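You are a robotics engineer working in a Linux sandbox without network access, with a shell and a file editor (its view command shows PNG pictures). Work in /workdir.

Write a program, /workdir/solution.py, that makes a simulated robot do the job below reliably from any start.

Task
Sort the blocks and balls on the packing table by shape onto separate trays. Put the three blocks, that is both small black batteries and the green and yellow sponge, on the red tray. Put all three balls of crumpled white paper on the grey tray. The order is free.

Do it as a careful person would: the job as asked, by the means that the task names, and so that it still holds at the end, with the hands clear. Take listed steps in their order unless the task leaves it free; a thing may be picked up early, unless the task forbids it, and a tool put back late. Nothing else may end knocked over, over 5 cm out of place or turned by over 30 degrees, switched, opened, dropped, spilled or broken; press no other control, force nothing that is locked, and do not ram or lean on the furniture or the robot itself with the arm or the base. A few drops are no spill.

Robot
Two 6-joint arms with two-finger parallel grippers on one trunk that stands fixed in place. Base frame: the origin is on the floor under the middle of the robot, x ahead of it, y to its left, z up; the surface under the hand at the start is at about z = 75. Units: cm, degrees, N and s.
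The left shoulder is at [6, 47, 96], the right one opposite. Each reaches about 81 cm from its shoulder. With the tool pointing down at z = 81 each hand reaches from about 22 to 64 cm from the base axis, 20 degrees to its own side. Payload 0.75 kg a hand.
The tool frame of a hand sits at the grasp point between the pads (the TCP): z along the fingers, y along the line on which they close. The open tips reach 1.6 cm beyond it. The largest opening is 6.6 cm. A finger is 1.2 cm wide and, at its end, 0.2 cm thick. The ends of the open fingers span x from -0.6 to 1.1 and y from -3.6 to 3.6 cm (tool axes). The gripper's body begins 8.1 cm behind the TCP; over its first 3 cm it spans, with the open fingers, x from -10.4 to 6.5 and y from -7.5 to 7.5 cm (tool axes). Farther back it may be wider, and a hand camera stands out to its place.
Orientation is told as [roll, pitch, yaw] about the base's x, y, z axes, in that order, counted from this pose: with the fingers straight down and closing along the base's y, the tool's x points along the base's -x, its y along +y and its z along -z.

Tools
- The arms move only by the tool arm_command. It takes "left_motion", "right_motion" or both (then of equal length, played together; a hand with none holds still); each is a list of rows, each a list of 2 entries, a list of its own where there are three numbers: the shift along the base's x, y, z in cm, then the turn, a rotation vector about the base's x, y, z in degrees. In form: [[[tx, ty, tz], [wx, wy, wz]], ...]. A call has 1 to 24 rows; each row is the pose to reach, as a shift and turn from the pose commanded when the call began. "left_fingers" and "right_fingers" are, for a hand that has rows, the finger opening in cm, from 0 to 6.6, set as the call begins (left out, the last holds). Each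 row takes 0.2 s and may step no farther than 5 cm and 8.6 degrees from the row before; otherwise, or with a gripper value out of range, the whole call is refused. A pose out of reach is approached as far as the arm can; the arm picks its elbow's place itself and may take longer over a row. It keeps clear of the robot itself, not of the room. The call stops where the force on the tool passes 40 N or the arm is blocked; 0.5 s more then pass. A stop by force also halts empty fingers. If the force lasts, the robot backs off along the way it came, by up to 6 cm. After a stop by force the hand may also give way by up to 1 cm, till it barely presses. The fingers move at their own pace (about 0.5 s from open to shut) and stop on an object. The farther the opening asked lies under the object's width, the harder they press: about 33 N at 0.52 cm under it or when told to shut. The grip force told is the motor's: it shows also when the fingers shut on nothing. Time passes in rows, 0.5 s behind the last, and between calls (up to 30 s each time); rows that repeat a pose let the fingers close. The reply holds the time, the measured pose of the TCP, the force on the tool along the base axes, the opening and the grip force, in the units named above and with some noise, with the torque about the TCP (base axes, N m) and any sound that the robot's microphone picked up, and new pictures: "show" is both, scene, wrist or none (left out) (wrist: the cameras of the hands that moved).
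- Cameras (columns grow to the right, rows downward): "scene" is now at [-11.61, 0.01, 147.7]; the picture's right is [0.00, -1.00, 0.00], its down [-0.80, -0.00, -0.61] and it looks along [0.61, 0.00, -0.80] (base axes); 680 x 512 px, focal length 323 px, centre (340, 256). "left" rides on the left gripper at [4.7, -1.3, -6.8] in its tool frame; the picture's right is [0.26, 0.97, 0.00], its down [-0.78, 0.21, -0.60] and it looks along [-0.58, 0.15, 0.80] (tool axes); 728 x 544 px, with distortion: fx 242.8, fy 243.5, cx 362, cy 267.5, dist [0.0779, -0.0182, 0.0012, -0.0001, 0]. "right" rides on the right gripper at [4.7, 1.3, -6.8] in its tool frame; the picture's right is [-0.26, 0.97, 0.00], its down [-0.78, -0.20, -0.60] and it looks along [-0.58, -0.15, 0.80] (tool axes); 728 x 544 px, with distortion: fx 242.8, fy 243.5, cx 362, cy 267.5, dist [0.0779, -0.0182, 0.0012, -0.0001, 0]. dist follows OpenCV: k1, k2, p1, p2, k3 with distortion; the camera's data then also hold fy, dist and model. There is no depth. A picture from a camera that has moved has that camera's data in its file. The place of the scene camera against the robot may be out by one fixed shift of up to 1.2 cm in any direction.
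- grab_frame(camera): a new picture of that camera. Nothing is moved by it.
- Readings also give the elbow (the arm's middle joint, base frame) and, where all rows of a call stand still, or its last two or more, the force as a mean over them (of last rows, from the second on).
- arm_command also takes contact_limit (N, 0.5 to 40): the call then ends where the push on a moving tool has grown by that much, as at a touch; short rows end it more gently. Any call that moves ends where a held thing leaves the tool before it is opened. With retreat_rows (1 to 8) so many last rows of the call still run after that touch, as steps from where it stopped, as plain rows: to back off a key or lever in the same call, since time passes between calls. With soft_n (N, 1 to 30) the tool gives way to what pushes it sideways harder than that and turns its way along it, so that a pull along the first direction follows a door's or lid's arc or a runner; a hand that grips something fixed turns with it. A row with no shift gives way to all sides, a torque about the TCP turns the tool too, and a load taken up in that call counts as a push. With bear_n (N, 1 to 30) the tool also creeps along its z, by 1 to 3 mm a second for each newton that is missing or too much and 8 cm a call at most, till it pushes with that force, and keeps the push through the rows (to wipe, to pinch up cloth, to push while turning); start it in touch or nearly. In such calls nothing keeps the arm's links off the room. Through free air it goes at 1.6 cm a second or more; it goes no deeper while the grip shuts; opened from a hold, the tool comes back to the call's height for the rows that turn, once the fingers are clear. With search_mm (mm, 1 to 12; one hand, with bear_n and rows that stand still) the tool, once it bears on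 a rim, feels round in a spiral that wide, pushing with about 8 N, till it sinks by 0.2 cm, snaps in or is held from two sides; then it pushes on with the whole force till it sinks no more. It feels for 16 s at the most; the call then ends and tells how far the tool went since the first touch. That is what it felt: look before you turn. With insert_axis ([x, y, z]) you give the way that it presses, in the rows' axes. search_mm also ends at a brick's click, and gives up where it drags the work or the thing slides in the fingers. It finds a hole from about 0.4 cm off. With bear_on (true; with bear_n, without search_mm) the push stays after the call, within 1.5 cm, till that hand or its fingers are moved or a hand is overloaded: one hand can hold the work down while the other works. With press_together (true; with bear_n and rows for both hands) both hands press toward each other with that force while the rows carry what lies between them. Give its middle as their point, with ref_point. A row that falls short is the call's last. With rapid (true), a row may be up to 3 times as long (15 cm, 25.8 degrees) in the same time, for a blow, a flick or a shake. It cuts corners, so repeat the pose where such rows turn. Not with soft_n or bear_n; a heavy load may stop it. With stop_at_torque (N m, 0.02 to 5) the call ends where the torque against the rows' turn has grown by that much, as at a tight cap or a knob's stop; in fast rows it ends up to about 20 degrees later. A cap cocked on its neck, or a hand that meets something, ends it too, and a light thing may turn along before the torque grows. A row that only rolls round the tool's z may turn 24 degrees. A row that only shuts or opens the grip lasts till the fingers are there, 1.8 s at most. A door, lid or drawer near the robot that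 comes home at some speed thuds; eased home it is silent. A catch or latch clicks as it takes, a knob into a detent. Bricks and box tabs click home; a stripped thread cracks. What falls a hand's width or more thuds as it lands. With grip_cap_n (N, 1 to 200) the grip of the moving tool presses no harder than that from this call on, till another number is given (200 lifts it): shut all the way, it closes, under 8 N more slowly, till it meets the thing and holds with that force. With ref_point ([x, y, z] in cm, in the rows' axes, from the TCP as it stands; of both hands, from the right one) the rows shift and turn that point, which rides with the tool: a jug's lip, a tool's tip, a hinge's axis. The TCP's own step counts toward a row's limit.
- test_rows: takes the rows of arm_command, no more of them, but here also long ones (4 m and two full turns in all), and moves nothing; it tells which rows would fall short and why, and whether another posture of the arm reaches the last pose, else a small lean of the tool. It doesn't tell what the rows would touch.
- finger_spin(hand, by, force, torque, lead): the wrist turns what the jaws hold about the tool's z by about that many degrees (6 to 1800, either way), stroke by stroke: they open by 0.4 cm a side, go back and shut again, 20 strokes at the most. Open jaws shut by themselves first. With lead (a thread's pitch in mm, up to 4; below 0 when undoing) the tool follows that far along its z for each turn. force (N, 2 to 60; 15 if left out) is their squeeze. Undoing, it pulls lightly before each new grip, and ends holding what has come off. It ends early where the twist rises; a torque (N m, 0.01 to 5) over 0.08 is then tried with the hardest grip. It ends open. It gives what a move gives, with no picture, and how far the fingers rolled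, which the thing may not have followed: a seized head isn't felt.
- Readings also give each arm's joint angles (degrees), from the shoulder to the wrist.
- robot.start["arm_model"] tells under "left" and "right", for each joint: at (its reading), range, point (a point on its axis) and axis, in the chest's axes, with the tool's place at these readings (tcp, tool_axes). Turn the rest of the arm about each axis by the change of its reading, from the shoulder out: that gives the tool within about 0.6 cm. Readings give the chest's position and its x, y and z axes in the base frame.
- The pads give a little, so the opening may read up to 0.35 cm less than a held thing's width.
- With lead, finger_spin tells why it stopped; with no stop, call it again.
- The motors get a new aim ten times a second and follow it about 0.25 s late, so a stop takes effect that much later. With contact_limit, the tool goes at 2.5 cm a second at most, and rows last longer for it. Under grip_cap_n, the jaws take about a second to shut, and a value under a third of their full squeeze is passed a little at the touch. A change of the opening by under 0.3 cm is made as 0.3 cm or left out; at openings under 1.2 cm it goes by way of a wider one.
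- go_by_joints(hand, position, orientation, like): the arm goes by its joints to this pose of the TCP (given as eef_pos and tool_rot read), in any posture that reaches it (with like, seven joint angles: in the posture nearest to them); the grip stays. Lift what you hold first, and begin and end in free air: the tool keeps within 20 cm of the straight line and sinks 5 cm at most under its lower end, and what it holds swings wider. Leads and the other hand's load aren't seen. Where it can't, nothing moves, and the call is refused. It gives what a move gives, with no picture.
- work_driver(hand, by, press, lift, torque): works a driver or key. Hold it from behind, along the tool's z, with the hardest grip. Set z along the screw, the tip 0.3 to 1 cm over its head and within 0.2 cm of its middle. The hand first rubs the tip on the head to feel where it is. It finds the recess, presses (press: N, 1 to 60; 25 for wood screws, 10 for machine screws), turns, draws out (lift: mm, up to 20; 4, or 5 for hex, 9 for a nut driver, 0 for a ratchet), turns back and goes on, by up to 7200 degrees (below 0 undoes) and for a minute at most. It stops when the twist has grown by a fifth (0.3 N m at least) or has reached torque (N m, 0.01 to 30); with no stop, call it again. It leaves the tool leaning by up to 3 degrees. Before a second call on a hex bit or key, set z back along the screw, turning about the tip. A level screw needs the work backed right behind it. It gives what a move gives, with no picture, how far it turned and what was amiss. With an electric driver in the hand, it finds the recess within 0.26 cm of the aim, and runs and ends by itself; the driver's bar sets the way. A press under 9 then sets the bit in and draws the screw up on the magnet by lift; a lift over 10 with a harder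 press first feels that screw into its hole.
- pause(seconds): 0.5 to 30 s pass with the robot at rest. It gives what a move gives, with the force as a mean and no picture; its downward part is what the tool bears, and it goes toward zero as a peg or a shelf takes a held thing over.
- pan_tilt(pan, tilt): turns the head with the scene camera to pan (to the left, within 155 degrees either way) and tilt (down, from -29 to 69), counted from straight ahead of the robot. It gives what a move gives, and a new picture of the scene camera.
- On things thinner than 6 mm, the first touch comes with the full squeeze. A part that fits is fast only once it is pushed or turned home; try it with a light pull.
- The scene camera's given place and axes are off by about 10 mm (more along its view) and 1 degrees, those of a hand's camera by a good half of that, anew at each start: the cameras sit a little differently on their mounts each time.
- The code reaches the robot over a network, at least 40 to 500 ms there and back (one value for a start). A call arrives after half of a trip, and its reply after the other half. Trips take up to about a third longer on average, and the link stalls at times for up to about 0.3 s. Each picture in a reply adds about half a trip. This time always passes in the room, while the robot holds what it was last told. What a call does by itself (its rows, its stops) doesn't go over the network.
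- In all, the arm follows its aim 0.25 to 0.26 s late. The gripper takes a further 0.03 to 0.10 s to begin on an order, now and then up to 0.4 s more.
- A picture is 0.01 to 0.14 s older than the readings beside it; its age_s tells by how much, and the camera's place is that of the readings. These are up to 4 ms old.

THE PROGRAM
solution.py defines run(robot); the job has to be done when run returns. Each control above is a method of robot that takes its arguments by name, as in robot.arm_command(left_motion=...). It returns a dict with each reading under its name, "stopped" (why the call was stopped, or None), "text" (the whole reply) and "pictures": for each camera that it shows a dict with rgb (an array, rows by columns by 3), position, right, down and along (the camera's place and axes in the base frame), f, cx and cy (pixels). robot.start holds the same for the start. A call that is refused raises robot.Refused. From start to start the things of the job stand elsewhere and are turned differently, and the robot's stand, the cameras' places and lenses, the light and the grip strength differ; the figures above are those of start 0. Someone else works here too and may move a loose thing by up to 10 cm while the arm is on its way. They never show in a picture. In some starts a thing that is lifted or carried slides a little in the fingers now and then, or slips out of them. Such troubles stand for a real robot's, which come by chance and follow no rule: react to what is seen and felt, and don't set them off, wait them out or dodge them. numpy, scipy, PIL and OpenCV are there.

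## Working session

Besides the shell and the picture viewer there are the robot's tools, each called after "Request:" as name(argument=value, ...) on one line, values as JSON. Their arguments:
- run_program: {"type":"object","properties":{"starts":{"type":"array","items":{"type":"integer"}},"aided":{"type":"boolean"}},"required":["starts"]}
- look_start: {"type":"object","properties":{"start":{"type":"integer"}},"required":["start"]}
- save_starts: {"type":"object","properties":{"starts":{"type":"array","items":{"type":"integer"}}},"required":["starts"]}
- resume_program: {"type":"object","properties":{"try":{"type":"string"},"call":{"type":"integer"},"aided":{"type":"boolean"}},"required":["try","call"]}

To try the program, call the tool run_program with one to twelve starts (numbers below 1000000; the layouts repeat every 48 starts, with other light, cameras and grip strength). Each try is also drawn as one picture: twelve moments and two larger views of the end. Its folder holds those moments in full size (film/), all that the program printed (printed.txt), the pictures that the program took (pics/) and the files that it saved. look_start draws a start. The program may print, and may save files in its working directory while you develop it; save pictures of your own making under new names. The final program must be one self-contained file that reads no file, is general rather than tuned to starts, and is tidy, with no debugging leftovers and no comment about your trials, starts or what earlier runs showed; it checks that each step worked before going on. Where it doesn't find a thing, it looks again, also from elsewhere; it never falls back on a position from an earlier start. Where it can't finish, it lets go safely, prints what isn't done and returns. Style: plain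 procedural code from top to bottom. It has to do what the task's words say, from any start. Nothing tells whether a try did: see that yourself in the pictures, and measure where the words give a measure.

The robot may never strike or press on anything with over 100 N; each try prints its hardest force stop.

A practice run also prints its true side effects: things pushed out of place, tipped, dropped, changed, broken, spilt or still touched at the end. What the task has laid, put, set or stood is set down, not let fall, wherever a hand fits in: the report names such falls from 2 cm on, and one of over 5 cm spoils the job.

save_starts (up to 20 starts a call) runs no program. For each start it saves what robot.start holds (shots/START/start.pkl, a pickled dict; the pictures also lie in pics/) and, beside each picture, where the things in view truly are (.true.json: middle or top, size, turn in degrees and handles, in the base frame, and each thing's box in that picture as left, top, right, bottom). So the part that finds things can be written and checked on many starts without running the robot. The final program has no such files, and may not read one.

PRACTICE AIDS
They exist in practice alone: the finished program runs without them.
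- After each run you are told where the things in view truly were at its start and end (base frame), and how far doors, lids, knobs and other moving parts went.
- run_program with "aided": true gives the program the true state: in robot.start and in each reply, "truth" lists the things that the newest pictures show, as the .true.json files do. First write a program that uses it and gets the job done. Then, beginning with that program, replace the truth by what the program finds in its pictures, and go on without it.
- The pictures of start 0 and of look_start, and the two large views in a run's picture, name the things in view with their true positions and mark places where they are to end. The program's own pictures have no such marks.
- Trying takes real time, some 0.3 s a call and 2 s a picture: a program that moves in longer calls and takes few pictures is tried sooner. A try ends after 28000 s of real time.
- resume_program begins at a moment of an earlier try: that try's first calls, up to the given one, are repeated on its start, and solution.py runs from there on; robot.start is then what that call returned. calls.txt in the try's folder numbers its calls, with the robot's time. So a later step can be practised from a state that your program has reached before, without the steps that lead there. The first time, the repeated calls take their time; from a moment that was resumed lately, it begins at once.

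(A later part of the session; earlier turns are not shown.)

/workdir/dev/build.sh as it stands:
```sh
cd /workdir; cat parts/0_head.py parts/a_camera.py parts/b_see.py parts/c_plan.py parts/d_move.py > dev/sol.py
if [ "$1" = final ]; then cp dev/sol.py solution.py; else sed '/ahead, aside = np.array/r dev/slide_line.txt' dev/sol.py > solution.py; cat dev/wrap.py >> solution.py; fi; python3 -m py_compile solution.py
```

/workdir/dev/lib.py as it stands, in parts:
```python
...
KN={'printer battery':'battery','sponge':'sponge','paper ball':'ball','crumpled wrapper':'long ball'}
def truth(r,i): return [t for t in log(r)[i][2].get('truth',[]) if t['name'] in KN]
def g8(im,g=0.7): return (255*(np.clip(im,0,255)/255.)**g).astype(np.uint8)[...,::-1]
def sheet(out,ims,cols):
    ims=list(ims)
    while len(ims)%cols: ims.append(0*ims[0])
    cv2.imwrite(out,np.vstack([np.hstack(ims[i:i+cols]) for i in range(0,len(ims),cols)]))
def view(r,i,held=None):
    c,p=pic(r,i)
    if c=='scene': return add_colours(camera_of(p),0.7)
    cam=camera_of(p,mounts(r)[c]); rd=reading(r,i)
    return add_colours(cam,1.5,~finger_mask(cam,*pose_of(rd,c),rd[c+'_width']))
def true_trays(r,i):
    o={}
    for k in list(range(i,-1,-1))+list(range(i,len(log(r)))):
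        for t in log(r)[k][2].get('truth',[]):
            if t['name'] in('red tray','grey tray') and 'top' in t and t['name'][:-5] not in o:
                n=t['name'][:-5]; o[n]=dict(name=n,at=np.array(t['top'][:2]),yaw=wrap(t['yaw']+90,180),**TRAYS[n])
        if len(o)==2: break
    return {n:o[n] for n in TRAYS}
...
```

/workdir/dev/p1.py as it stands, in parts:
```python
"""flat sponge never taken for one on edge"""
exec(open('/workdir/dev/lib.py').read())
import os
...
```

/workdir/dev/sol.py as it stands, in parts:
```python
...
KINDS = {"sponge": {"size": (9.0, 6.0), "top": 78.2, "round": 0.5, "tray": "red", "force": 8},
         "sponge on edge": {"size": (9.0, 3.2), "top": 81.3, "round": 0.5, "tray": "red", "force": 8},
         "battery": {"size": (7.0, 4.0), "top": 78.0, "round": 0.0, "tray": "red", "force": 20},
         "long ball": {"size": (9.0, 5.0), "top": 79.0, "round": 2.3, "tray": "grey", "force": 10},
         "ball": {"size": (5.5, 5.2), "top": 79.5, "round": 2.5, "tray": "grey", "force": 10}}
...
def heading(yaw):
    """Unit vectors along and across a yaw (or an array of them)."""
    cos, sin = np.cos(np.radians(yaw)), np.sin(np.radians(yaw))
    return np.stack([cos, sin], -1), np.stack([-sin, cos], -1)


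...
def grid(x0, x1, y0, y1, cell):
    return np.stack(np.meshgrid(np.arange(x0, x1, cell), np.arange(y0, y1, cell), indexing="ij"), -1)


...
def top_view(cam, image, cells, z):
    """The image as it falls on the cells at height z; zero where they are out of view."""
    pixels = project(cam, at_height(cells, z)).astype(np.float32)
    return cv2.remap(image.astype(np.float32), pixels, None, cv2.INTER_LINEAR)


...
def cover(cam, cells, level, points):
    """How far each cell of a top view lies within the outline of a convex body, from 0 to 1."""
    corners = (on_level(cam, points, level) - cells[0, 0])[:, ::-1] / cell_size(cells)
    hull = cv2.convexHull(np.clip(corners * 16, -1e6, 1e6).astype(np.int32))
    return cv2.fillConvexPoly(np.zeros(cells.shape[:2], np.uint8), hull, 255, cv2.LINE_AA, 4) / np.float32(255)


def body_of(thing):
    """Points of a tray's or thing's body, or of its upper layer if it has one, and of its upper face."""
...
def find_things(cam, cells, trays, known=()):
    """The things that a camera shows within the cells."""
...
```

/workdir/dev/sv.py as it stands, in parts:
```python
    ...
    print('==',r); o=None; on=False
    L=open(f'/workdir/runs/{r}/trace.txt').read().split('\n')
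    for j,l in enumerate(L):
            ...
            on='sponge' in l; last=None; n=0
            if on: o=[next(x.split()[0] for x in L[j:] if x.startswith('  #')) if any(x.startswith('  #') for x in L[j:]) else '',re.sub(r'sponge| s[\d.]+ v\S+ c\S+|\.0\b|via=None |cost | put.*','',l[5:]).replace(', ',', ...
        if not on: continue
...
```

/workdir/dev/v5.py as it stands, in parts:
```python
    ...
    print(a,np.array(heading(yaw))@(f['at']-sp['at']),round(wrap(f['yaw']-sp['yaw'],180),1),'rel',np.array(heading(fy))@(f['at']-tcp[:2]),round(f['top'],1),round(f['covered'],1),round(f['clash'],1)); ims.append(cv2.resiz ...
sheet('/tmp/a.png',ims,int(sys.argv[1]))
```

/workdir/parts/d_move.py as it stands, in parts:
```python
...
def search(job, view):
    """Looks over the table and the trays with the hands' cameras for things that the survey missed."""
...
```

Request:
run_program(starts=[4,27,30,28,33,35], aided=true)

```text
start 4: the program ran to its end; ended at 666 s after 518 calls; force stops 0; side effects: none; picture: runs/028_start4/film.png
truly, at the start (base frame, cm): printer battery middle [33.8, -16.2, 76.5], turned 10.0 degrees; red tray top [65.0, 0.0, 75.3], turned -90.0 degrees; printer battery middle [40.9, 8.3, 76.5], turned -11.0 degrees; sponge middle [39.7, -31.2, 76.6]; crumpled wrapper middle [46.5, 24.8, 77.0], turned -94.0 degrees; grey tray top [63.0, 21.5, 75.4], turned -90.0 degrees; paper ball middle [28.8, 3.3, 77.2], turned -174.0 degrees; paper ball middle [43.5, 46.2, 77.2], turned -78.0 degrees; mailer box left flap middle [65.7, -15.4, 80.8], turned to 180.1 degrees (shut 0.0, open 180.0); green pass sticker middle [55.0, 35.1, 75.1], turned -90.0 degrees; red tray middle [65.0, 0.0, 77.5], turned -90.0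 degrees; grey tray middle [63.0, 21.5, 76.5], turned -90.0 degrees; green pass sticker middle [60.0, 35.5, 75.1], turned -80.0 degrees; sticker sheet middle [60.0, 35.5, 75.0], turned -86.0 degrees; long wrapped lamp middle [65.6, -22.3, 77.4], turned -89.0 degrees; short wrapped lamp middle [64.3, -27.3, 77.4], turned -88.0 degrees
truly, at the end (base frame, cm): printer battery middle [53.2, -3.8, 76.9], turned -92.0 degrees; red tray top [65.0, 0.0, 75.3], turned -90.0 degrees; printer battery middle [54.6, 4.7, 76.9], turned 87.0 degrees; sponge middle [63.4, 1.7, 77.0]; crumpled wrapper middle [57.5, 18.9, 77.4], turned 167.0 degrees; grey tray top [63.0, 21.5, 75.4], turned -90.0 degrees; paper ball middle [56.7, 26.0, 77.7], turned -173.0 degrees; paper ball middle [65.7, 25.3, 77.7], turned -143.0 degrees; green pass sticker middle [55.0, 35.1, 75.1], turned -90.0 degrees; mailer box right flap middle [66.7, -42.4, 82.6], turned to 152.0 degrees (shut 0.0, open 180.0); parcel scale middle [64.5, 56.5, 75.9], turned -90.0 degrees; green pass sticker middle [60.0, 35.5, 75.1], turned -80.0 degrees; sticker sheet middle [60.0, 35.5, 75.0], turned -86.0 degrees
truly, parts that move: mailer box left flap turns from 0 (shut) to 180 (open) degrees: 180.1 at the start, 180.1 to 180.1 on the way, 180.1 at the end; mailer box right flap turns from 0 (shut) to 180 (open) degrees: 152 at the start, 152 to 152 on the way, 152 at the end; parcel scale tare button slides from 0 (shut) to 2 (open) mm: -0 at the start, -0 to -0 on the way, -0 at the end
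Done: the blocks are on the red tray, the balls on the grey tray.

start 27: the program ran to its end; ended at 439 s after 237 calls; force stops 0; side effects: none; picture: runs/028_start27/film.png
truly, at the start (base frame, cm): printer battery middle [28.5, -21.8, 76.5], turned -13.0 degrees; red tray top [65.0, -10.0, 75.3], turned -90.0 degrees; printer battery middle [46.5, 7.2, 76.5], turned 162.0 degrees; sponge middle [40.4, -32.0, 76.6]; crumpled wrapper middle [33.3, 13.1, 77.0], turned -87.0 degrees; grey tray top [63.0, 11.5, 75.4], turned -90.0 degrees; paper ball middle [39.1, -1.2, 77.2], turned 172.0 degrees; paper ball middle [31.5, 31.8, 77.2], turned 43.0 degrees; mailer box left flap middle [65.7, -25.4, 80.8], turned to 180.1 degrees (shut 0.0, open 180.0); red tray middle [65.0, -10.0, 77.5], turned -90.0 degrees; green pass sticker middle [55.0, 25.1, 75.1], turned -90.0 degrees; long wrapped lamp middle [65.6, -32.3, 77.4], turned -89.0 degrees; green pass sticker middle [60.0, 25.5, 75.1], turned -80.0 degrees; sticker sheet middle [60.0, 25.5, 75.0], turned -86.0 degrees
truly, at the end (base frame, cm): printer battery middle [55.2, -15.6, 76.9], turned -104.0 degrees; red tray top [65.0, -10.0, 75.3], turned -90.0 degrees; printer battery middle [66.1, -10.6, 76.9], turned 119.0 degrees; sponge middle [58.4, -6.6, 77.0]; crumpled wrapper middle [58.5, 9.6, 77.4], turned -26.0 degrees; grey tray top [62.8, 12.1, 75.4], turned -89.0 degrees; paper ball middle [64.2, 16.2, 77.7], turned -171.0 degrees; paper ball middle [57.6, 17.4, 77.7], turned -4.0 degrees; parcel scale tare button middle [53.7, 39.1, 76.9], slid to -0.0 (shut 0.0, open 0.2); mailer box right flap middle [66.7, -52.4, 82.6], turned to 152.0 degrees (shut 0.0,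 open 180.0); parcel scale middle [64.5, 46.5, 75.9], turned -90.0 degrees; long wrapped lamp middle [66.8, -46.1, 77.4], turned -88.0 degrees; short wrapped lamp middle [64.3, -37.3, 77.4], turned -88.0 degrees; long wrapped lamp middle [66.1, -41.5, 77.4], turned -88.0 degrees; mailer box middle [66.0, -39.2, 78.0], turned -88.0 degrees
truly, parts that move: mailer box left flap turns from 0 (shut) to 180 (open) degrees: 180.1 at the start, 180.1 to 180.1 on the way, 180.1 at the end; mailer box right flap turns from 0 (shut) to 180 (open) degrees: 152 at the start, 152 to 152 on the way, 152 at the end; parcel scale tare button slides from 0 (shut) to 2 (open) mm: -0 at the start, -0 to -0 on the way, -0 at the end; mailer box lid turns from 0 (shut) to 180 (open) degrees: 180.4 at the start, 180.4 to 180.4 on the way, 180.4 at the end
Done: the blocks are on the red tray, the balls on the grey tray.

start 30: the program ran to its end; ended at 444 s after 290 calls; force stops 0; side effects: none; picture: runs/028_start30/film.png
truly, at the start (base frame, cm): printer battery middle [32.4, -3.5, 76.5], turned -136.0 degrees; red tray top [65.0, 0.0, 75.3], turned -90.0 degrees; printer battery middle [45.4, 18.5, 76.5], turned 44.0 degrees; sponge middle [44.1, -28.3, 76.6]; crumpled wrapper middle [28.8, 27.7, 77.0], turned -176.0 degrees; grey tray top [63.0, 21.5, 75.4], turned -90.0 degrees; paper ball middle [32.1, 15.4, 77.2], turned 41.0 degrees; paper ball middle [29.5, 37.2, 77.2], turned 15.0 degrees; green pass sticker middle [55.0, 35.1, 75.1], turned -90.0 degrees; parcel scale tare button middle [53.8, 49.0, 76.9], slid to -0.0 (shut 0.0, open 0.2); green pass sticker middle [60.0, 35.5, 75.1], turned -80.0 degrees; sticker sheet middle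 [60.0, 35.5, 75.0], turned -86.0 degrees; grey tray middle [63.0, 21.5, 76.5], turned -90.0 degrees; green pass sticker middle [65.0, 35.8, 75.1], turned -70.0 degrees; parcel scale middle [64.5, 56.5, 75.9], turned -90.0 degrees
truly, at the end (base frame, cm): printer battery middle [55.2, -3.1, 76.9], turned 104.0 degrees; red tray top [64.9, 0.2, 75.3], turned -90.0 degrees; printer battery middle [53.9, 4.3, 76.9], turned 7.0 degrees; sponge middle [63.2, 3.3, 77.0]; crumpled wrapper middle [58.7, 19.3, 77.4], turned 166.0 degrees; grey tray top [63.0, 21.9, 75.4], turned -89.0 degrees; paper ball middle [66.5, 26.5, 77.7], turned 28.0 degrees; paper ball middle [57.3, 27.3, 77.7], turned -20.0 degrees; green pass sticker middle [55.0, 35.1, 75.1], turned -90.0 degrees; mailer box right flap middle [66.7, -42.4, 82.6], turned to 152.0 degrees (shut 0.0, open 180.0); parcel scale middle [64.5, 56.5, 75.9], turned -90.0 degrees; green pass sticker middle [60.0, 35.5, 75.1], turned -80.0 degrees; sticker sheet middle [60.0, 35.5, 75.0], turned -86.0 degrees
truly, parts that move: parcel scale tare button slides from 0 (shut) to 2 (open) mm: -0 at the start, -0 to -0 on the way, -0 at the end; mailer box right flap turns from 0 (shut) to 180 (open) degrees: 152 at the start, 152 to 152 on the way, 152 at the end; mailer box left flap turns from 0 (shut) to 180 (open) degrees: 180.1 at the start, 180.1 to 180.1 on the way, 180.1 at the end
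Done: the blocks are on the red tray, the balls on the grey tray.

start 28: the program ran to its end; ended at 548 s after 291 calls; force stops 0; side effects: none; picture: runs/028_start28/film.png
truly, at the start (base frame, cm): printer battery middle [37.4, -24.4, 76.5], turned -93.0 degrees; red tray top [60.0, -15.0, 75.3], turned -90.0 degrees; printer battery middle [33.9, 0.2, 76.5], turned -13.0 degrees; sponge middle [26.1, -33.6, 76.6]; crumpled wrapper middle [23.5, 18.0, 77.0], turned 108.0 degrees; grey tray top [58.0, 6.5, 75.4], turned -90.0 degrees; paper ball middle [27.4, -8.6, 77.2], turned 113.0 degrees; paper ball middle [30.4, 31.8, 77.2], turned -99.0 degrees; mailer box left flap middle [60.7, -30.4, 80.8], turned to 180.1 degrees (shut 0.0, open 180.0); green pass sticker middle [50.0, 20.1, 75.1], turned -90.0 degrees; red tray middle [60.0, -15.0, 77.5], turned -90.0 degrees; long wrapped lamp middle [60.6, -37.3, 77.4], turned -89.0 degrees; green pass sticker middle [55.0, 20.5, 75.1], turned -80.0 degrees; sticker sheet middle [55.0, 20.5, 75.0], turned -86.0 degrees; short wrapped lamp middle [59.3, -42.3, 77.4], turned -88.0 degrees; grey tray middle [58.0, 6.5, 76.5], turned -90.0 degrees
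truly, at the end (base frame, cm): printer battery middle [59.0, -19.1, 76.9], turned -92.0 degrees; red tray top [60.0, -15.0, 75.3], turned -90.0 degrees; printer battery middle [49.1, -9.9, 76.9], turned -64.0 degrees; sponge middle [49.2, -17.9, 77.0]; crumpled wrapper middle [48.5, 11.3, 77.4], turned 131.0 degrees; grey tray top [56.1, 6.8, 75.3], turned -91.0 degrees; paper ball middle [48.1, 4.1, 77.6], turned 179.0 degrees; paper ball middle [57.9, 9.2, 77.3], turned -97.0 degrees; mailer box right flap middle [61.7, -57.4, 82.6], turned to 152.0 degrees (shut 0.0, open 180.0); short wrapped lamp middle [59.3, -42.3, 77.4], turned -88.0 degrees; long wrapped lamp middle [61.1, -46.5, 77.4], turned -88.0 degrees; long wrapped lamp middle [61.8, -51.1, 77.4], turned -88.0 degrees; mailer box middle [61.0, -44.2, 78.0], turned -88.0 degrees; parcel scale middle [59.5, 41.5, 75.9], turned -90.0 degrees; long wrapped lamp middle [60.6, -37.3, 77.4], turned -89.0 degrees; mailer box left flap middle [60.7, -30.4, 80.8], turned to 180.1 degrees (shut 0.0, open 180.0)
truly, parts that move: mailer box left flap turns from 0 (shut) to 180 (open) degrees: 180.1 at the start, 180.1 to 180.1 on the way, 180.1 at the end; mailer box right flap turns from 0 (shut) to 180 (open) degrees: 152 at the start, 152 to 152 on the way, 152 at the end; parcel scale tare button slides from 0 (shut) to 2 (open) mm: -0 at the start, -0 to -0 on the way, -0 at the end; mailer box lid turns from 0 (shut) to 180 (open) degrees: 180.4 at the start, 180.4 to 180.4 on the way, 180.4 at the end
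Done: the blocks are on the red tray, the balls on the grey tray.

start 33: the program ran to its end; ended at 357 s after 223 calls; force stops 0; side effects: none; picture: runs/028_start33/film.png
truly, at the start (base frame, cm): printer battery middle [24.8, -17.2, 76.5], turned -83.0 degrees; red tray top [55.0, -10.0, 75.3], turned -90.0 degrees; printer battery middle [21.8, 6.3, 76.5], turned -155.0 degrees; sponge middle [26.9, -39.4, 76.6]; crumpled wrapper middle [33.0, 13.6, 77.0], turned 134.0 degrees; grey tray top [53.0, 11.5, 75.4], turned -90.0 degrees; paper ball middle [33.8, -6.5, 77.2], turned -77.0 degrees; paper ball middle [27.3, 34.0, 77.2], turned 170.0 degrees; green pass sticker middle [45.0, 25.1, 75.1], turned -90.0 degrees; grey tray middle [53.0, 11.5, 76.5], turned -90.0 degrees; mailer box left flap middle [55.7, -25.4, 80.8], turned to 180.1 degrees (shut 0.0, open 180.0); green pass sticker middle [50.0, 25.5, 75.1], turned -80.0 degrees; sticker sheet middle [50.0, 25.5, 75.0], turned -86.0 degrees; red tray middle [55.0, -10.0, 77.5], turned -90.0 degrees; green pass sticker middle [55.0, 25.8, 75.1], turned -70.0 degrees; parcel scale tare button middle [43.8, 39.0, 76.9], slid to -0.0 (shut 0.0, open 0.2)
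truly, at the end (base frame, cm): printer battery middle [44.5, -4.6, 76.9], turned -45.0 degrees; red tray top [55.0, -10.0, 75.3], turned -90.0 degrees; printer battery middle [56.5, -12.1, 76.9], turned 131.0 degrees; sponge middle [47.1, -12.2, 77.0]; crumpled wrapper middle [55.8, 15.1, 77.4], turned 146.0 degrees; grey tray top [53.0, 11.5, 75.4], turned -90.0 degrees; paper ball middle [49.1, 7.3, 77.7], turned -91.0 degrees; paper ball middle [45.5, 15.0, 77.7], turned 154.0 degrees; mailer box right flap middle [56.7, -52.4, 82.6], turned to 152.0 degrees (shut 0.0, open 180.0); parcel scale middle [54.5, 46.5, 75.9], turned -90.0 degrees; long wrapped lamp middle [56.8, -46.2, 77.4], turned -88.0 degrees; long wrapped lamp middle [56.1, -41.5, 77.4], turned -88.0 degrees; short wrapped lamp middle [54.3, -37.3, 77.4], turned -88.0 degrees; mailer box middle [55.9, -39.2, 78.0], turned -88.0 degrees; long wrapped lamp middle [55.6, -32.3, 77.4], turned -89.0 degrees; blue bin middle [59.9, -73.2, 81.5], turned -96.0 degrees
truly, parts that move: mailer box left flap turns from 0 (shut) to 180 (open) degrees: 180.1 at the start, 180.1 to 180.1 on the way, 180.1 at the end; parcel scale tare button slides from 0 (shut) to 2 (open) mm: -0 at the start, -0 to -0 on the way, -0 at the end; mailer box right flap turns from 0 (shut) to 180 (open) degrees: 152 at the start, 152 to 152 on the way, 152 at the end; mailer box lid turns from 0 (shut) to 180 (open) degrees: 180.4 at the start, 180.4 to 180.4 on the way, 180.4 at the end
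Done: the blocks are on the red tray, the balls on the grey tray.

start 35: the program ran to its end; ended at 519 s after 326 calls; force stops 0; side effects: none; picture: runs/028_start35/film.png
truly, at the start (base frame, cm): printer battery middle [38.8, -22.7, 76.5], turned -179.0 degrees; red tray top [60.0, -10.0, 75.3], turned -90.0 degrees; printer battery middle [41.1, 9.1, 76.5], turned -96.0 degrees; sponge middle [26.2, -26.4, 76.6]; crumpled wrapper middle [23.1, 15.9, 77.0], turned -68.0 degrees; grey tray top [58.0, 11.5, 75.4], turned -90.0 degrees; paper ball middle [31.8, -2.4, 77.2], turned -47.0 degrees; paper ball middle [38.4, 30.5, 77.2], turned 104.0 degrees; mailer box left flap middle [60.7, -25.4, 80.8], turned to 180.1 degrees (shut 0.0, open 180.0); green pass sticker middle [50.0, 25.1, 75.1], turned -90.0 degrees; red tray middle [60.0, -10.0, 77.5], turned -90.0 degrees; green pass sticker middle [55.0, 25.5, 75.1], turned -80.0 degrees; sticker sheet middle [55.0, 25.5, 75.0], turned -86.0 degrees; grey tray middle [58.0, 11.5, 76.5], turned -90.0 degrees; long wrapped lamp middle [60.6, -32.3, 77.4], turned -89.0 degrees; green pass sticker middle [60.0, 25.8, 75.1], turned -70.0 degrees
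truly, at the end (base frame, cm): printer battery middle [52.5, -4.9, 76.9], turned 100.0 degrees; red tray top [60.0, -10.0, 75.3], turned -90.0 degrees; printer battery middle [65.0, -7.2, 76.9], turned -63.0 degrees; sponge middle [51.0, -14.9, 77.0]; crumpled wrapper middle [54.1, 15.7, 77.4], turned -14.0 degrees; grey tray top [58.0, 11.5, 75.4], turned -90.0 degrees; paper ball middle [52.6, 7.5, 77.7], turned -43.0 degrees; paper ball middle [60.6, 7.2, 77.7], turned 71.0 degrees; parcel scale tare button middle [48.8, 39.0, 76.9], slid to -0.0 (shut 0.0, open 0.2); mailer box right flap middle [61.7, -52.4, 82.6], turned to 152.0 degrees (shut 0.0, open 180.0); parcel scale middle [59.5, 46.5, 75.9], turned -90.0 degrees; long wrapped lamp middle [61.8, -46.2, 77.4], turned -88.0 degrees; long wrapped lamp middle [61.1, -41.5, 77.4], turned -88.0 degrees; short wrapped lamp middle [59.3, -37.3, 77.4], turned -88.0 degrees; green pass sticker middle [50.0, 25.1, 75.1], turned -90.0 degrees; mailer box middle [60.9, -39.2, 78.0], turned -88.0 degrees
truly, parts that move: mailer box left flap turns from 0 (shut) to 180 (open) degrees: 180.1 at the start, 180.1 to 180.1 on the way, 180.1 at the end; mailer box right flap turns from 0 (shut) to 180 (open) degrees: 152 at the start, 152 to 152 on the way, 152 at the end; parcel scale tare button slides from 0 (shut) to 2 (open) mm: -0 at the start, -0 to -0 on the way, -0 at the end; mailer box lid turns from 0 (shut) to 180 (open) degrees: 180.4 at the start, 180.4 to 180.4 on the way, 180.4 at the end
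Done: the blocks are on the red tray, the balls on the grey tray.
```

```bash
cd /workdir && sh dev/build.sh final && cp solution.py /workdir/old4/final_a.py; sh dev/build.sh; python3 dev/ev.py 028_start4 028_start27 028_start30 028_start28 028_start35 | cut -c1-230; python3 dev/sv.py 028_start4 028_start30 028_start28 028_start33 028_start35 | cut -c1-260
```

```text
== 028_start4
49 long ball[46.19,24.96]y78 left o0 9.7 grip [78,8,-20] put [57.1,18.8] [-14,8,0] s-0.04 w3.6>3.5 s0.25 wrapper>57.5,18.9,77.4
81 ball[28.58,3.84]y-5 left o0 0.1 grip [325,0,0] put [56.4,26.6] [-44,0,0] s0.11 w3.85>3.71 s0.12 ball>56.7,26.0,77.7
114 ball[43.32,46.19]y43 left o0 1.1 grip [388,4,0] put [64.8,25.9] [-29,20,0] s-0.02 w3.95>3.67 s-0.16 ball>65.7,25.3,77.7
143 battery[33.34,-15.38]y-79 right o0 5.5 grip [101,24,0] put [53.3,-3.8] [-1,30,0] s0.25 w3.95>3.95 s0.13 battery>53.2,-3.8,76.9
153 battery[40.15,8.67]y75 left o0 3.8 grip [255,22,0] put [54.2,5.3] [-1,28,0] SIGHT! HOME_IN! TAKE! battery>32.9,11.0,76.5
183 battery[32.29,11.4]y79 left o0 3.7 grip [259,22,0] put [54.1,5.3] [-1,28,0] s0.02 w3.95>3.95 s0.34 battery>54.6,4.7,76.9
267 sponge[38.95,-29.75]y-53 right o2.4 14.7 grip [-53,32,0] put [62.5,0.3] [29,40,0] s0.21 TAKE! sponge>41.4,-34.3,76.6
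381 sponge[40.56,-32.83]y-57 right o2.4 16.7 grip [123,24,0] put [62.5,0.3] [29,40,0] s-0.03 TAKE! sponge>42.8,-36.0,76.6
440 sponge[41.88,-34.39]y-51 right via=('right',2.4) o2.4 2.5 grip [-51,-2,0] put [28,-6] [75,0,0] s0.03 w4.65>4.38 s0.04 sponge>27.8,-7.1,76.6
518 sponge[27.3,-6.27]y80 left o2.4 12.6 grip [260,32,0] put [63.9,1.6] [-31,40,0] s0.23 w4.48>4.3 s0.27 sponge>63.4,1.7,77.0
== 028_start27
53 long ball[33.13,13.08]y-88 left o0 2.3 grip [-88,20,0] put [57.8,9.1] [-32,24,0] s0.05 w3.72>3.68 s0.26 wrapper>58.6,9.1,77.4
86 ball[39.11,-1]y-8 left o0 2.7 grip [322,8,0] put [63.7,15.8] [-33,28,0] s0.05 w4.04>3.76 s-0.17 wrapper>58.6,9.5,77.4 grey>62.9,12.0,75.4 ball>64.3,16.0,77.7
118 ball[31.1,31.8]y18 left o0 1 grip [348,2,0] put [57.3,17.5] [-61,12,0] s-0.1 w3.64>3.52 s-0.22 ball>57.6,17.4,77.7
148 battery[28.97,-21.71]y79 right o0 2.4 grip [79,10,0] put [55.1,-15.2] [-15,12,0] s-0.01 w3.96>3.96 s0.09 battery>55.2,-15.6,76.9
178 battery[45.07,7.48]y73 right o0 7.3 grip [73,30,-10] put [64.2,-11] [30,34,0] s-0.08 w4.16>4.12 s0.21 battery>66.1,-10.6,76.9
237 sponge[40.91,-31.88]y15 right o2.4 3.3 grip [15,10,0] put [58.5,-6.1] [30,24,0] s0.25 w3.76>3.16 s0.11 sponge>58.4,-6.6,77.0
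== 028_start30
47 long ball[28.53,28.69]y9 left o0 0.7 grip [9,10,0] put [58.9,18.8] [-15,12,0] s-0.05 w3.71>3.71 s-0.23 wrapper>58.7,18.9,77.4
76 ball[29.29,38.31]y6 left o0 0.6 grip [351,0,0] put [57.5,27.2] [-45,0,0] s-0.06 w3.92>3.6 s0.17 ball>57.3,27.0,77.7
109 ball[31.66,16.08]y15 left o0 1.6 grip [345,6,0] put [65.8,26.4] [-30,22,0] s0.1 w3.71>3.6 s0.02 grey>63.0,21.9,75.4 ball>66.5,26.5,77.7
138 battery[45.06,19.1]y-54 left o0 6.1 grip [-54,24,0] put [54,5.3] [-90,30,0] s0.24 w3.96>3.96 s-0.06 battery>54.0,4.2,76.9
170 battery[31.84,-2.86]y-43 right o0 6.1 grip [137,24,0] put [54.6,-3.1] [15,30,0] s-0.1 w3.96>3.96 s0.29 battery>55.4,-3.3,76.9
227 sponge[43.83,-27.97]y40 right via=('right',2.4) o2.4 1.9 grip [40,0,0] put [28,-6] [75,0,0] s0.15 w4.36>3.89 s-0.01 sponge>27.5,-7.0,76.6
290 sponge[26.82,-6.2]y72 left o2.4 12.7 grip [252,30,0] put [63.8,2.5] [-30,38,0] s0.03 w4.75>4.61 s0.16 sponge>63.2,3.3,77.0
== 028_start28
26 battery[36.4,-24.68]y-2 right o0 0.3 grip [-2,0,0] put [47.7,-19.4] [90,0,0] SIGHT! HOME_IN! TAKE! battery>38.6,-17.5,76.5
57 ball[26.3,-9.29]y-6 left o0 1.6 grip [249,16,0] put [50.7,3.1] [-46,20,0] s-0.13 w3.74>3.35 s0.01 grey>57.2,6.3,75.3 ball>49.2,3.6,77.6
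88 battery[32.22,-0.62]y76 right o0 0.1 grip [76,4,0] put [49.1,-10.3] [30,4,0] s-0.11 w3.95>3.95 s0.01 battery>49.1,-9.9,76.9
119 ball[28.32,30.1]y31 left o0 2.6 grip [346,6,0] put [60.1,9.7] [-31,28,0] s0.02 w4.32>3.95 s0.42 grey>56.8,6.6,75.3 ball>48.9,3.8,77.6 ball>58.7,9.0,77.3
139 battery[37.35,-17.84]y-2 right o0 1.2 grip [-2,12,0] put [60.2,-18.7] [46,16,0] s-0.02 w3.95>0.0 STOP#133stopped in row 6 (right hand): the held thing left the tool; TAKE! battery>38.5,-17.1,76.5
229 sponge[25.33,-33.68]y25 right o-2.4 1.6 grip [25,0,0] put [49.6,-18.1] [30,0,0] s0.17 w4.19>3.85 s0.03 sponge>49.2,-17.9,77.0
260 long ball[21.48,16.96]y-57 left o0 20.5 grip [-57,-10,-20] put [48.8,10.7] [-46,2,0] s0.02 w3.77>3.69 s0.28 wrapper>48.5,11.3,77.4 grey>56.1,6.8,75.3 ball>48.1,4.1,77.6 ball>57.9,9.2,77.3
291 battery[37.45,-17.37]y-35 right o0 2.3 grip [-35,10,10] put [58.9,-19.5] [0,12,0] s-0.22 w4.16>4.16 s0.29 battery>59.0,-19.1,76.9
== 028_start35
46 ball[40,29.55]y44 left o0 3 grip [359,6,0] put [59.6,7.5] [-32,30,0] s0.03 w4.02>3.94 s0.29 ball>60.6,7.2,77.7
83 ball[32.85,-2.66]y-17 left o0 0.6 grip [328,4,0] put [51.9,7.2] [-32,14,0] s0.09 w4.02>3.78 s0.15 ball>52.6,7.5,77.7
113 battery[39.24,-22.5]y-90 right o0 1.7 grip [90,16,0] put [50.5,-4.6] [14,18,0] s0.22 w3.98>3.98 s0.47 battery>52.5,-4.9,76.9
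144 long ball[24,15.51]y-56 left o0 1.8 grip [-56,-2,-10] put [53.7,14.8] [-17,6,0] s-0.04 w3.86>3.63 s0.22 wrapper>54.1,15.7,77.4
167 battery[40.85,8.59]y-8 left via=('left',0) o0 0.2 grip [-8,0,0] put [29.5,-3] [-120,0,0] HOME_IN! TAKE!
263 sponge[27.09,-25.89]y33 right o-2.4 3.9 grip [33,2,0] put [51.1,-14.4] [14,8,0] s0.15 w4.41>4.1 s0.16 sponge>51.0,-14.9,77.0
268 battery[20.31,52.47]y-87 left via=('left',0) o0 30 grip [93,2,20] put [31,-3] [-120,2,0] SIGHT! HOME_IN! TAKE!
301 battery[40.88,8.6]y-7 right o0 10.5 grip [-7,28,20] put [62.4,-7.6] [29,34,0] s0.22 w4.56>4.21 s0.43 battery>65.0,-7.2,76.9
306 battery[20.3,52.21]y-87 left via=('left',0) o0 32.3 grip [-87,-10,-20] put [29.5,-3] [-120,0,0] SIGHT! HOME_IN! TAKE!
311 battery[20.31,52.13]y-87 left via=('left',0) o0 33 grip [93,2,20] put [31,-3] [-120,2,0] SIGHT! HOME_IN! TAKE!
316 battery[20.3,52.07]y-87 left via=('left',0) o0 35.3 grip [-87,-10,-20] put [29.5,-3] [-120,0,0] SIGHT! HOME_IN! TAKE!
321 battery[20.28,52.23]y-88 left via=('left',0) o0 36.8 grip [92,0,20] put [29.5,-3] [-120,0,0] SIGHT! HOME_IN! TAKE!
326 battery[20.3,51.96]y-87 left via=('left',0) o0 38.4 grip [-87,-10,-20] put [29.5,-3] [-120,0,0] SIGHT! HOME_IN! TAKE!
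== 028_start4
#184 [38.95,-29.75]y-53 right o2.4 14.7 grip [-53,32,0] (4.8 +0.01 t-4 m0.6) (5.6 +0.33 t-1 m-0.1) (5.5 -0.31 t+2 m0.3) (3.7 +0.11 t+2 m0.5) (5.5 +0.30 t-5 m0.7) TAKE!n33
#268 [40.56,-32.83]y-57 right o2.4 16.7 grip [123,24,0] (5.6 +0.26 t-1 m0.2) (4.4 -0.03 t-2 m0.4) (4.7 -0.04 t+2 m0.5) (5.5 -0.34 t+1 m0.2) (5.5 +0.26 t-0 m0.1) (5.3 -0.36 t+2 m0.2) (4.7 +0.29 t-1 m-0.1) (5.4 -0.25 t+1 m0.1) (5.5 +0.36 t-0 m0.1) TAKE!n45
#382 [41.88,-34.39]y-51 right via=('right',2.4) o2.4 2.5 grip [-51,-2,0] n10 end2.3 aim-0.06 w4.65
#441 [27.3,-6.27]y80 left o2.4 12.6 grip [260,32,0] (3.7 +0.02 t-2 m0.4) n17 end3.0 aim+0.21 w4.48
== 028_start30
#171 [43.83,-27.97]y40 right via=('right',2.4) o2.4 1.9 grip [40,0,0] n9 end2.6 aim-0.06 w4.36
#228 [26.82,-6.2]y72 left o2.4 12.7 grip [252,30,0] n10 end2.4 aim+0.06 w4.75
== 028_start28
#140 [25.33,-33.68]y25 right o-2.4 1.6 grip [25,0,0] (4.4 -0.02 t-2 m0.4) (5.5 -0.16 t+2 m0.5) (4.5 -0.04 t+4 m0.6) n25 end2.0 aim+0.29 w4.19
== 028_start33
#139 [27.24,-38.27]y24 right o-2.4 1.6 grip [24,0,0] n8 end2.5 aim+0.15 w4.13
== 028_start35
#168 [27.09,-25.89]y33 right o-2.4 3.9 grip [33,2,0] (5.5 -0.28 t-0 m0.2) (3.6 -0.08 t-4 m0.5) (4.2 +0.03 t-2 m0.4) n27 end2.3 aim+0.35 w4.41
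```

```bash
cd /workdir && cat > dev/pe.py <<'E'
"""put errors in the tray's frame"""
exec(open('/workdir/dev/lib.py').read())
import re,ast
A=[]
for r in sys.argv[1:]:
    L=open(f'runs/{r}/trace.txt').read().split('\n'); o=[]; cur=None
    for j,l in enumerate(L):
        if l.startswith('SURVEY ('):
            i=int(L[j-1].split()[0][1:])
            if cur and ok:
                kind,hand,loc,T=cur; ax=np.array(heading(T['yaw']))
                e=min((ax@(np.array(t['centre'][:2])-T['at'])-loc for t in truth(r,i) if KN[t['name']]==kind),key=np.linalg.norm,default=None)
                if e is not None: o.append(f"{kind[:3]}{hand[0].upper()}({e[0]:+.1f},{e[1]:+.1f})"); A.append(e)
            cur=None; ok=False; S=ast.literal_eval(l[7:])[0]; TT=true_trays(r,i)
        if l.startswith('PLAN') and 'via=None' in l:
            kind=l[5:l.index('[')]; hand='left' if ' left ' in l else 'right'; xy=np.array(ast.literal_eval(re.search(r'put (\[.*?\])',l)[1])); n=KINDS[kind]['tray']
            cur=kind,hand,np.array(heading(S[n][2]))@(xy-S[n][:2]),TT[n]
        if l=='SET_DOWN True': ok=True
    print(r[4:],*o)
A=np.array(A); print(A.mean(0),A.std(0),np.abs(A).max(0))
E
python3 dev/pe.py $(cd runs; ls -d 028* 019_start{9,14,17}); sed -n '/^PLAN battery\[40.85/,/^TAKE/p' runs/028_start35/trace.txt | cut -c1-170
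```

```text
start14 lonL(+0.1,+1.2) batR(-0.3,+0.1) balL(+0.4,+0.8) spoR(-1.5,+2.4) balL(-0.0,+1.0) batR(+1.0,-0.1)
start17 balL(+0.8,-0.0) balL(+2.6,-1.3) batR(+0.1,+0.6) spoR(-1.1,+0.3) lonL(+0.3,+0.5) batR(+1.0,+0.5)
start9 balL(+1.1,+1.4) balL(+0.5,+1.4) lonL(+0.8,+2.4) batR(+0.9,+0.6) spoR(+1.2,+2.3) batR(+0.8,+1.1)
start27 lonL(+0.5,+1.0) balL(+0.5,+1.0) balL(+0.3,+0.6) batR(+0.7,+0.3) batR(+2.5,+1.1) spoR(+0.4,+0.2)
start28 balL(-3.3,+0.5) batR(-1.1,+0.6) balL(-2.9,-0.8) spoR(-1.8,+0.2) lonL(-2.1,+0.3) batR(-1.0,+0.4)
start30 lonL(+0.5,+1.5) balL(+0.5,+1.3) balL(+1.4,+1.5) batL(+0.2,-0.4) batR(+1.0,+0.5) spoL(-0.4,+1.5)
start33 batR(-0.1,+0.9) lonL(-0.8,+0.1) balL(-0.6,+0.0) balL(-0.5,+0.1) spoR(-0.2,+0.9) batR(-0.6,+1.0)
start35 balL(+1.2,-0.8) balL(+0.8,+0.2) batR(+3.0,-0.2) lonL(+0.8,+0.8) spoR(+0.8,-0.4) batR(+3.6,+0.3)
start4 lonL(-0.6,+0.9) balL(-0.1,+0.3) balL(+0.5,+0.3) batR(-0.7,+0.7) batL(+0.2,+0.1) spoL(-0.9,+0.6)
[0.19 0.6 ] [1.26 0.73] [3.64 2.43]
PLAN battery[40.85, 8.59]y-8 s4.0 v0.97 c20/12 left via=('left', 0) o0 cost 0.2 grip [-8.0, 0.0, 0.0] put [29.5, -3.0] [-120.0, 0.0, 0.0]
  #145 l 12 [8.1, -43.2, -12.0] {'left_fingers': 6.6} -> [40.64, 9.32, 91.85] [-8.0, 1.0, 1.0] F [-12.0, 14.0, -3.0] w 6.51 0.0  
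  #146 l 3 [0.2, -0.7, -3.3] {'left_fingers': 6.6} -> [40.8, 8.3, 88.81] [-8.0, 0.0, -0.0] F [-2.0, 1.0, 4.0] w 6.51 0.1  
  #147 grab_frame {'camera': 'left'}
SIGHT battery[41.12, 8.65]y-5 s4.0 v0.98 c24/11
  #148 l 6 [0.3, 0.4, -7.9] {'left_fingers': 6.6} -> [41.18, 8.53, 81.02] [-6.0, 0.0, -0.0] F [2.0, -3.0, 5.0] w 6.51 0.1  
  #149 grab_frame {'camera': 'left'}
SIGHT battery[40.44, 7.13]y86 s4.0 v0.89 c26/8
  #150 l 3 [0.0, 0.0, 5.0]  -> [40.7, 9.06, 83.4] [-5.0, -2.0, 2.0] F [-0.0, -0.0, -8.0] w 6.51 0.0  
  #151 l 2 [0.0, 0.0, 2.6]  -> [40.82, 8.96, 85.93] [-5.0, -2.0, 2.0] F [0.0, -1.0, -8.0] w 6.51 0.1  
  #152 l 13 [-0.4, -1.8, 2.6] {'left_fingers': 5.5} -> [40.87, 7.0, 90.31] [-93.0, 1.0, -3.0] F [-12.0, 13.0, -4.0] w 5.5 0.0  
  #153 l 2 [-0.4, 0.1, -1.8]  -> [40.43, 7.09, 87.82] [-95.0, -0.0, -1.0] F [12.0, -13.0, 0.0] w 5.5 0.2  
  #154 l 1 [0.0, 0.0, 0.7]  -> [40.45, 7.21, 87.75] [-94.0, -1.0, -0.0] F [14.0, -15.0, -3.0] w 5.5 0.1  
  #155 grab_frame {'camera': 'left'}
SIGHT battery[41.27, 8.51]y-16 s4.0 v0.99 c27/8
  #156 l 12 [0.8, 1.3, 0.8] {'left_fingers': 6.6} -> [40.93, 8.37, 88.55] [-17.0, -0.0, 3.0] F [-2.0, 2.0, -6.0] w 6.59 0.0  
  #157 grab_frame {'camera': 'left'}
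SIGHT battery[41.11, 8.11]y-45 s4.0 v0.99 c24/12
  #158 l 5 [0.2, -0.3, -0.0] {'left_fingers': 6.6} -> [41.18, 8.07, 88.41] [-44.0, -0.0, -1.0] F [8.0, -10.0, -4.0] w 6.59 0.1  
  #159 grab_frame {'camera': 'left'}
SIGHT battery[41.17, 8.0]y-37 s4.0 v0.99 c26/10
  #160 l 6 [-0.0, -0.1, -7.5] {'left_fingers': 6.6} -> [41.56, 8.0, 83.23] [-37.0, 2.0, -0.0] F [2.0, -2.0, 5.0] w 6.59 0.0  
  #161 l 3 [-0.4, -0.0, -2.3]  -> [40.97, 8.17, 80.73] [-37.0, -0.0, 0.0] F [-6.0, 8.0, 5.0] w 6.59 0.1  
  #162 grab_frame {'camera': 'left'}
SIGHT battery[41.71, 8.14]y23 s4.0 v0.97 c30/12
  #163 l 3 [0.0, 0.0, 5.3]  -> [40.66, 8.53, 83.5] [-37.0, -2.0, 1.0] F [0.0, -0.0, -8.0] w 6.59 0.1  
  #164 l 2 [0.0, 0.0, 2.5]  -> [40.72, 8.47, 85.98] [-37.0, -3.0, 1.0] F [1.0, -1.0, -8.0] w 6.59 0.0  
HOME_IN None
TAKE None
```

```bash
cd /workdir && cat > dev/v8.py <<'E'
"""picture and top view with the blobs that find_things makes; run:idx ..."""
exec(open('/workdir/dev/lib.py').read())
import ast
_i=identify; B=[]
def identify(cam,cells,level,blob,*a):
    o=_i(cam,cells,level,blob,*a); B.append((blob,o)); return o
ims=[]
for a in sys.argv[1:]:
    r,i,x,y=a.split(':'); i=int(i); x=float(x); y=float(y); cam=view(r,i); B.clear()
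    cells=grid(x-18,x+18,y-18,y+18,.1); T=true_trays(r,i); find_things(cam,cells,T)
    im=np.ascontiguousarray(g8(top_view(cam,cam['rgb'],cells,78.),.5))
    for blob,o in B:
        cv2.drawContours(im,cv2.findContours(blob.astype(np.uint8),0,1)[0],-1,(0,0,255),1)
        if o: cv2.drawContours(im,cv2.findContours((cover(cam,cells,78.,body_of(o)[0])>.5).astype(np.uint8),0,1)[0],-1,(0,255,0),1)
    im=np.ascontiguousarray(im[::-1,::-1][40:-40,40:-40]); cv2.putText(im,f'{r[4:]}:{i}',(5,15),0,.5,(255,255,255)); ims.append(im)
sheet('/tmp/a.png',ims,4)
E
python3 dev/v8.py 028_start35:{147,149,155,162}:41:9
```

```text
(no output)
```

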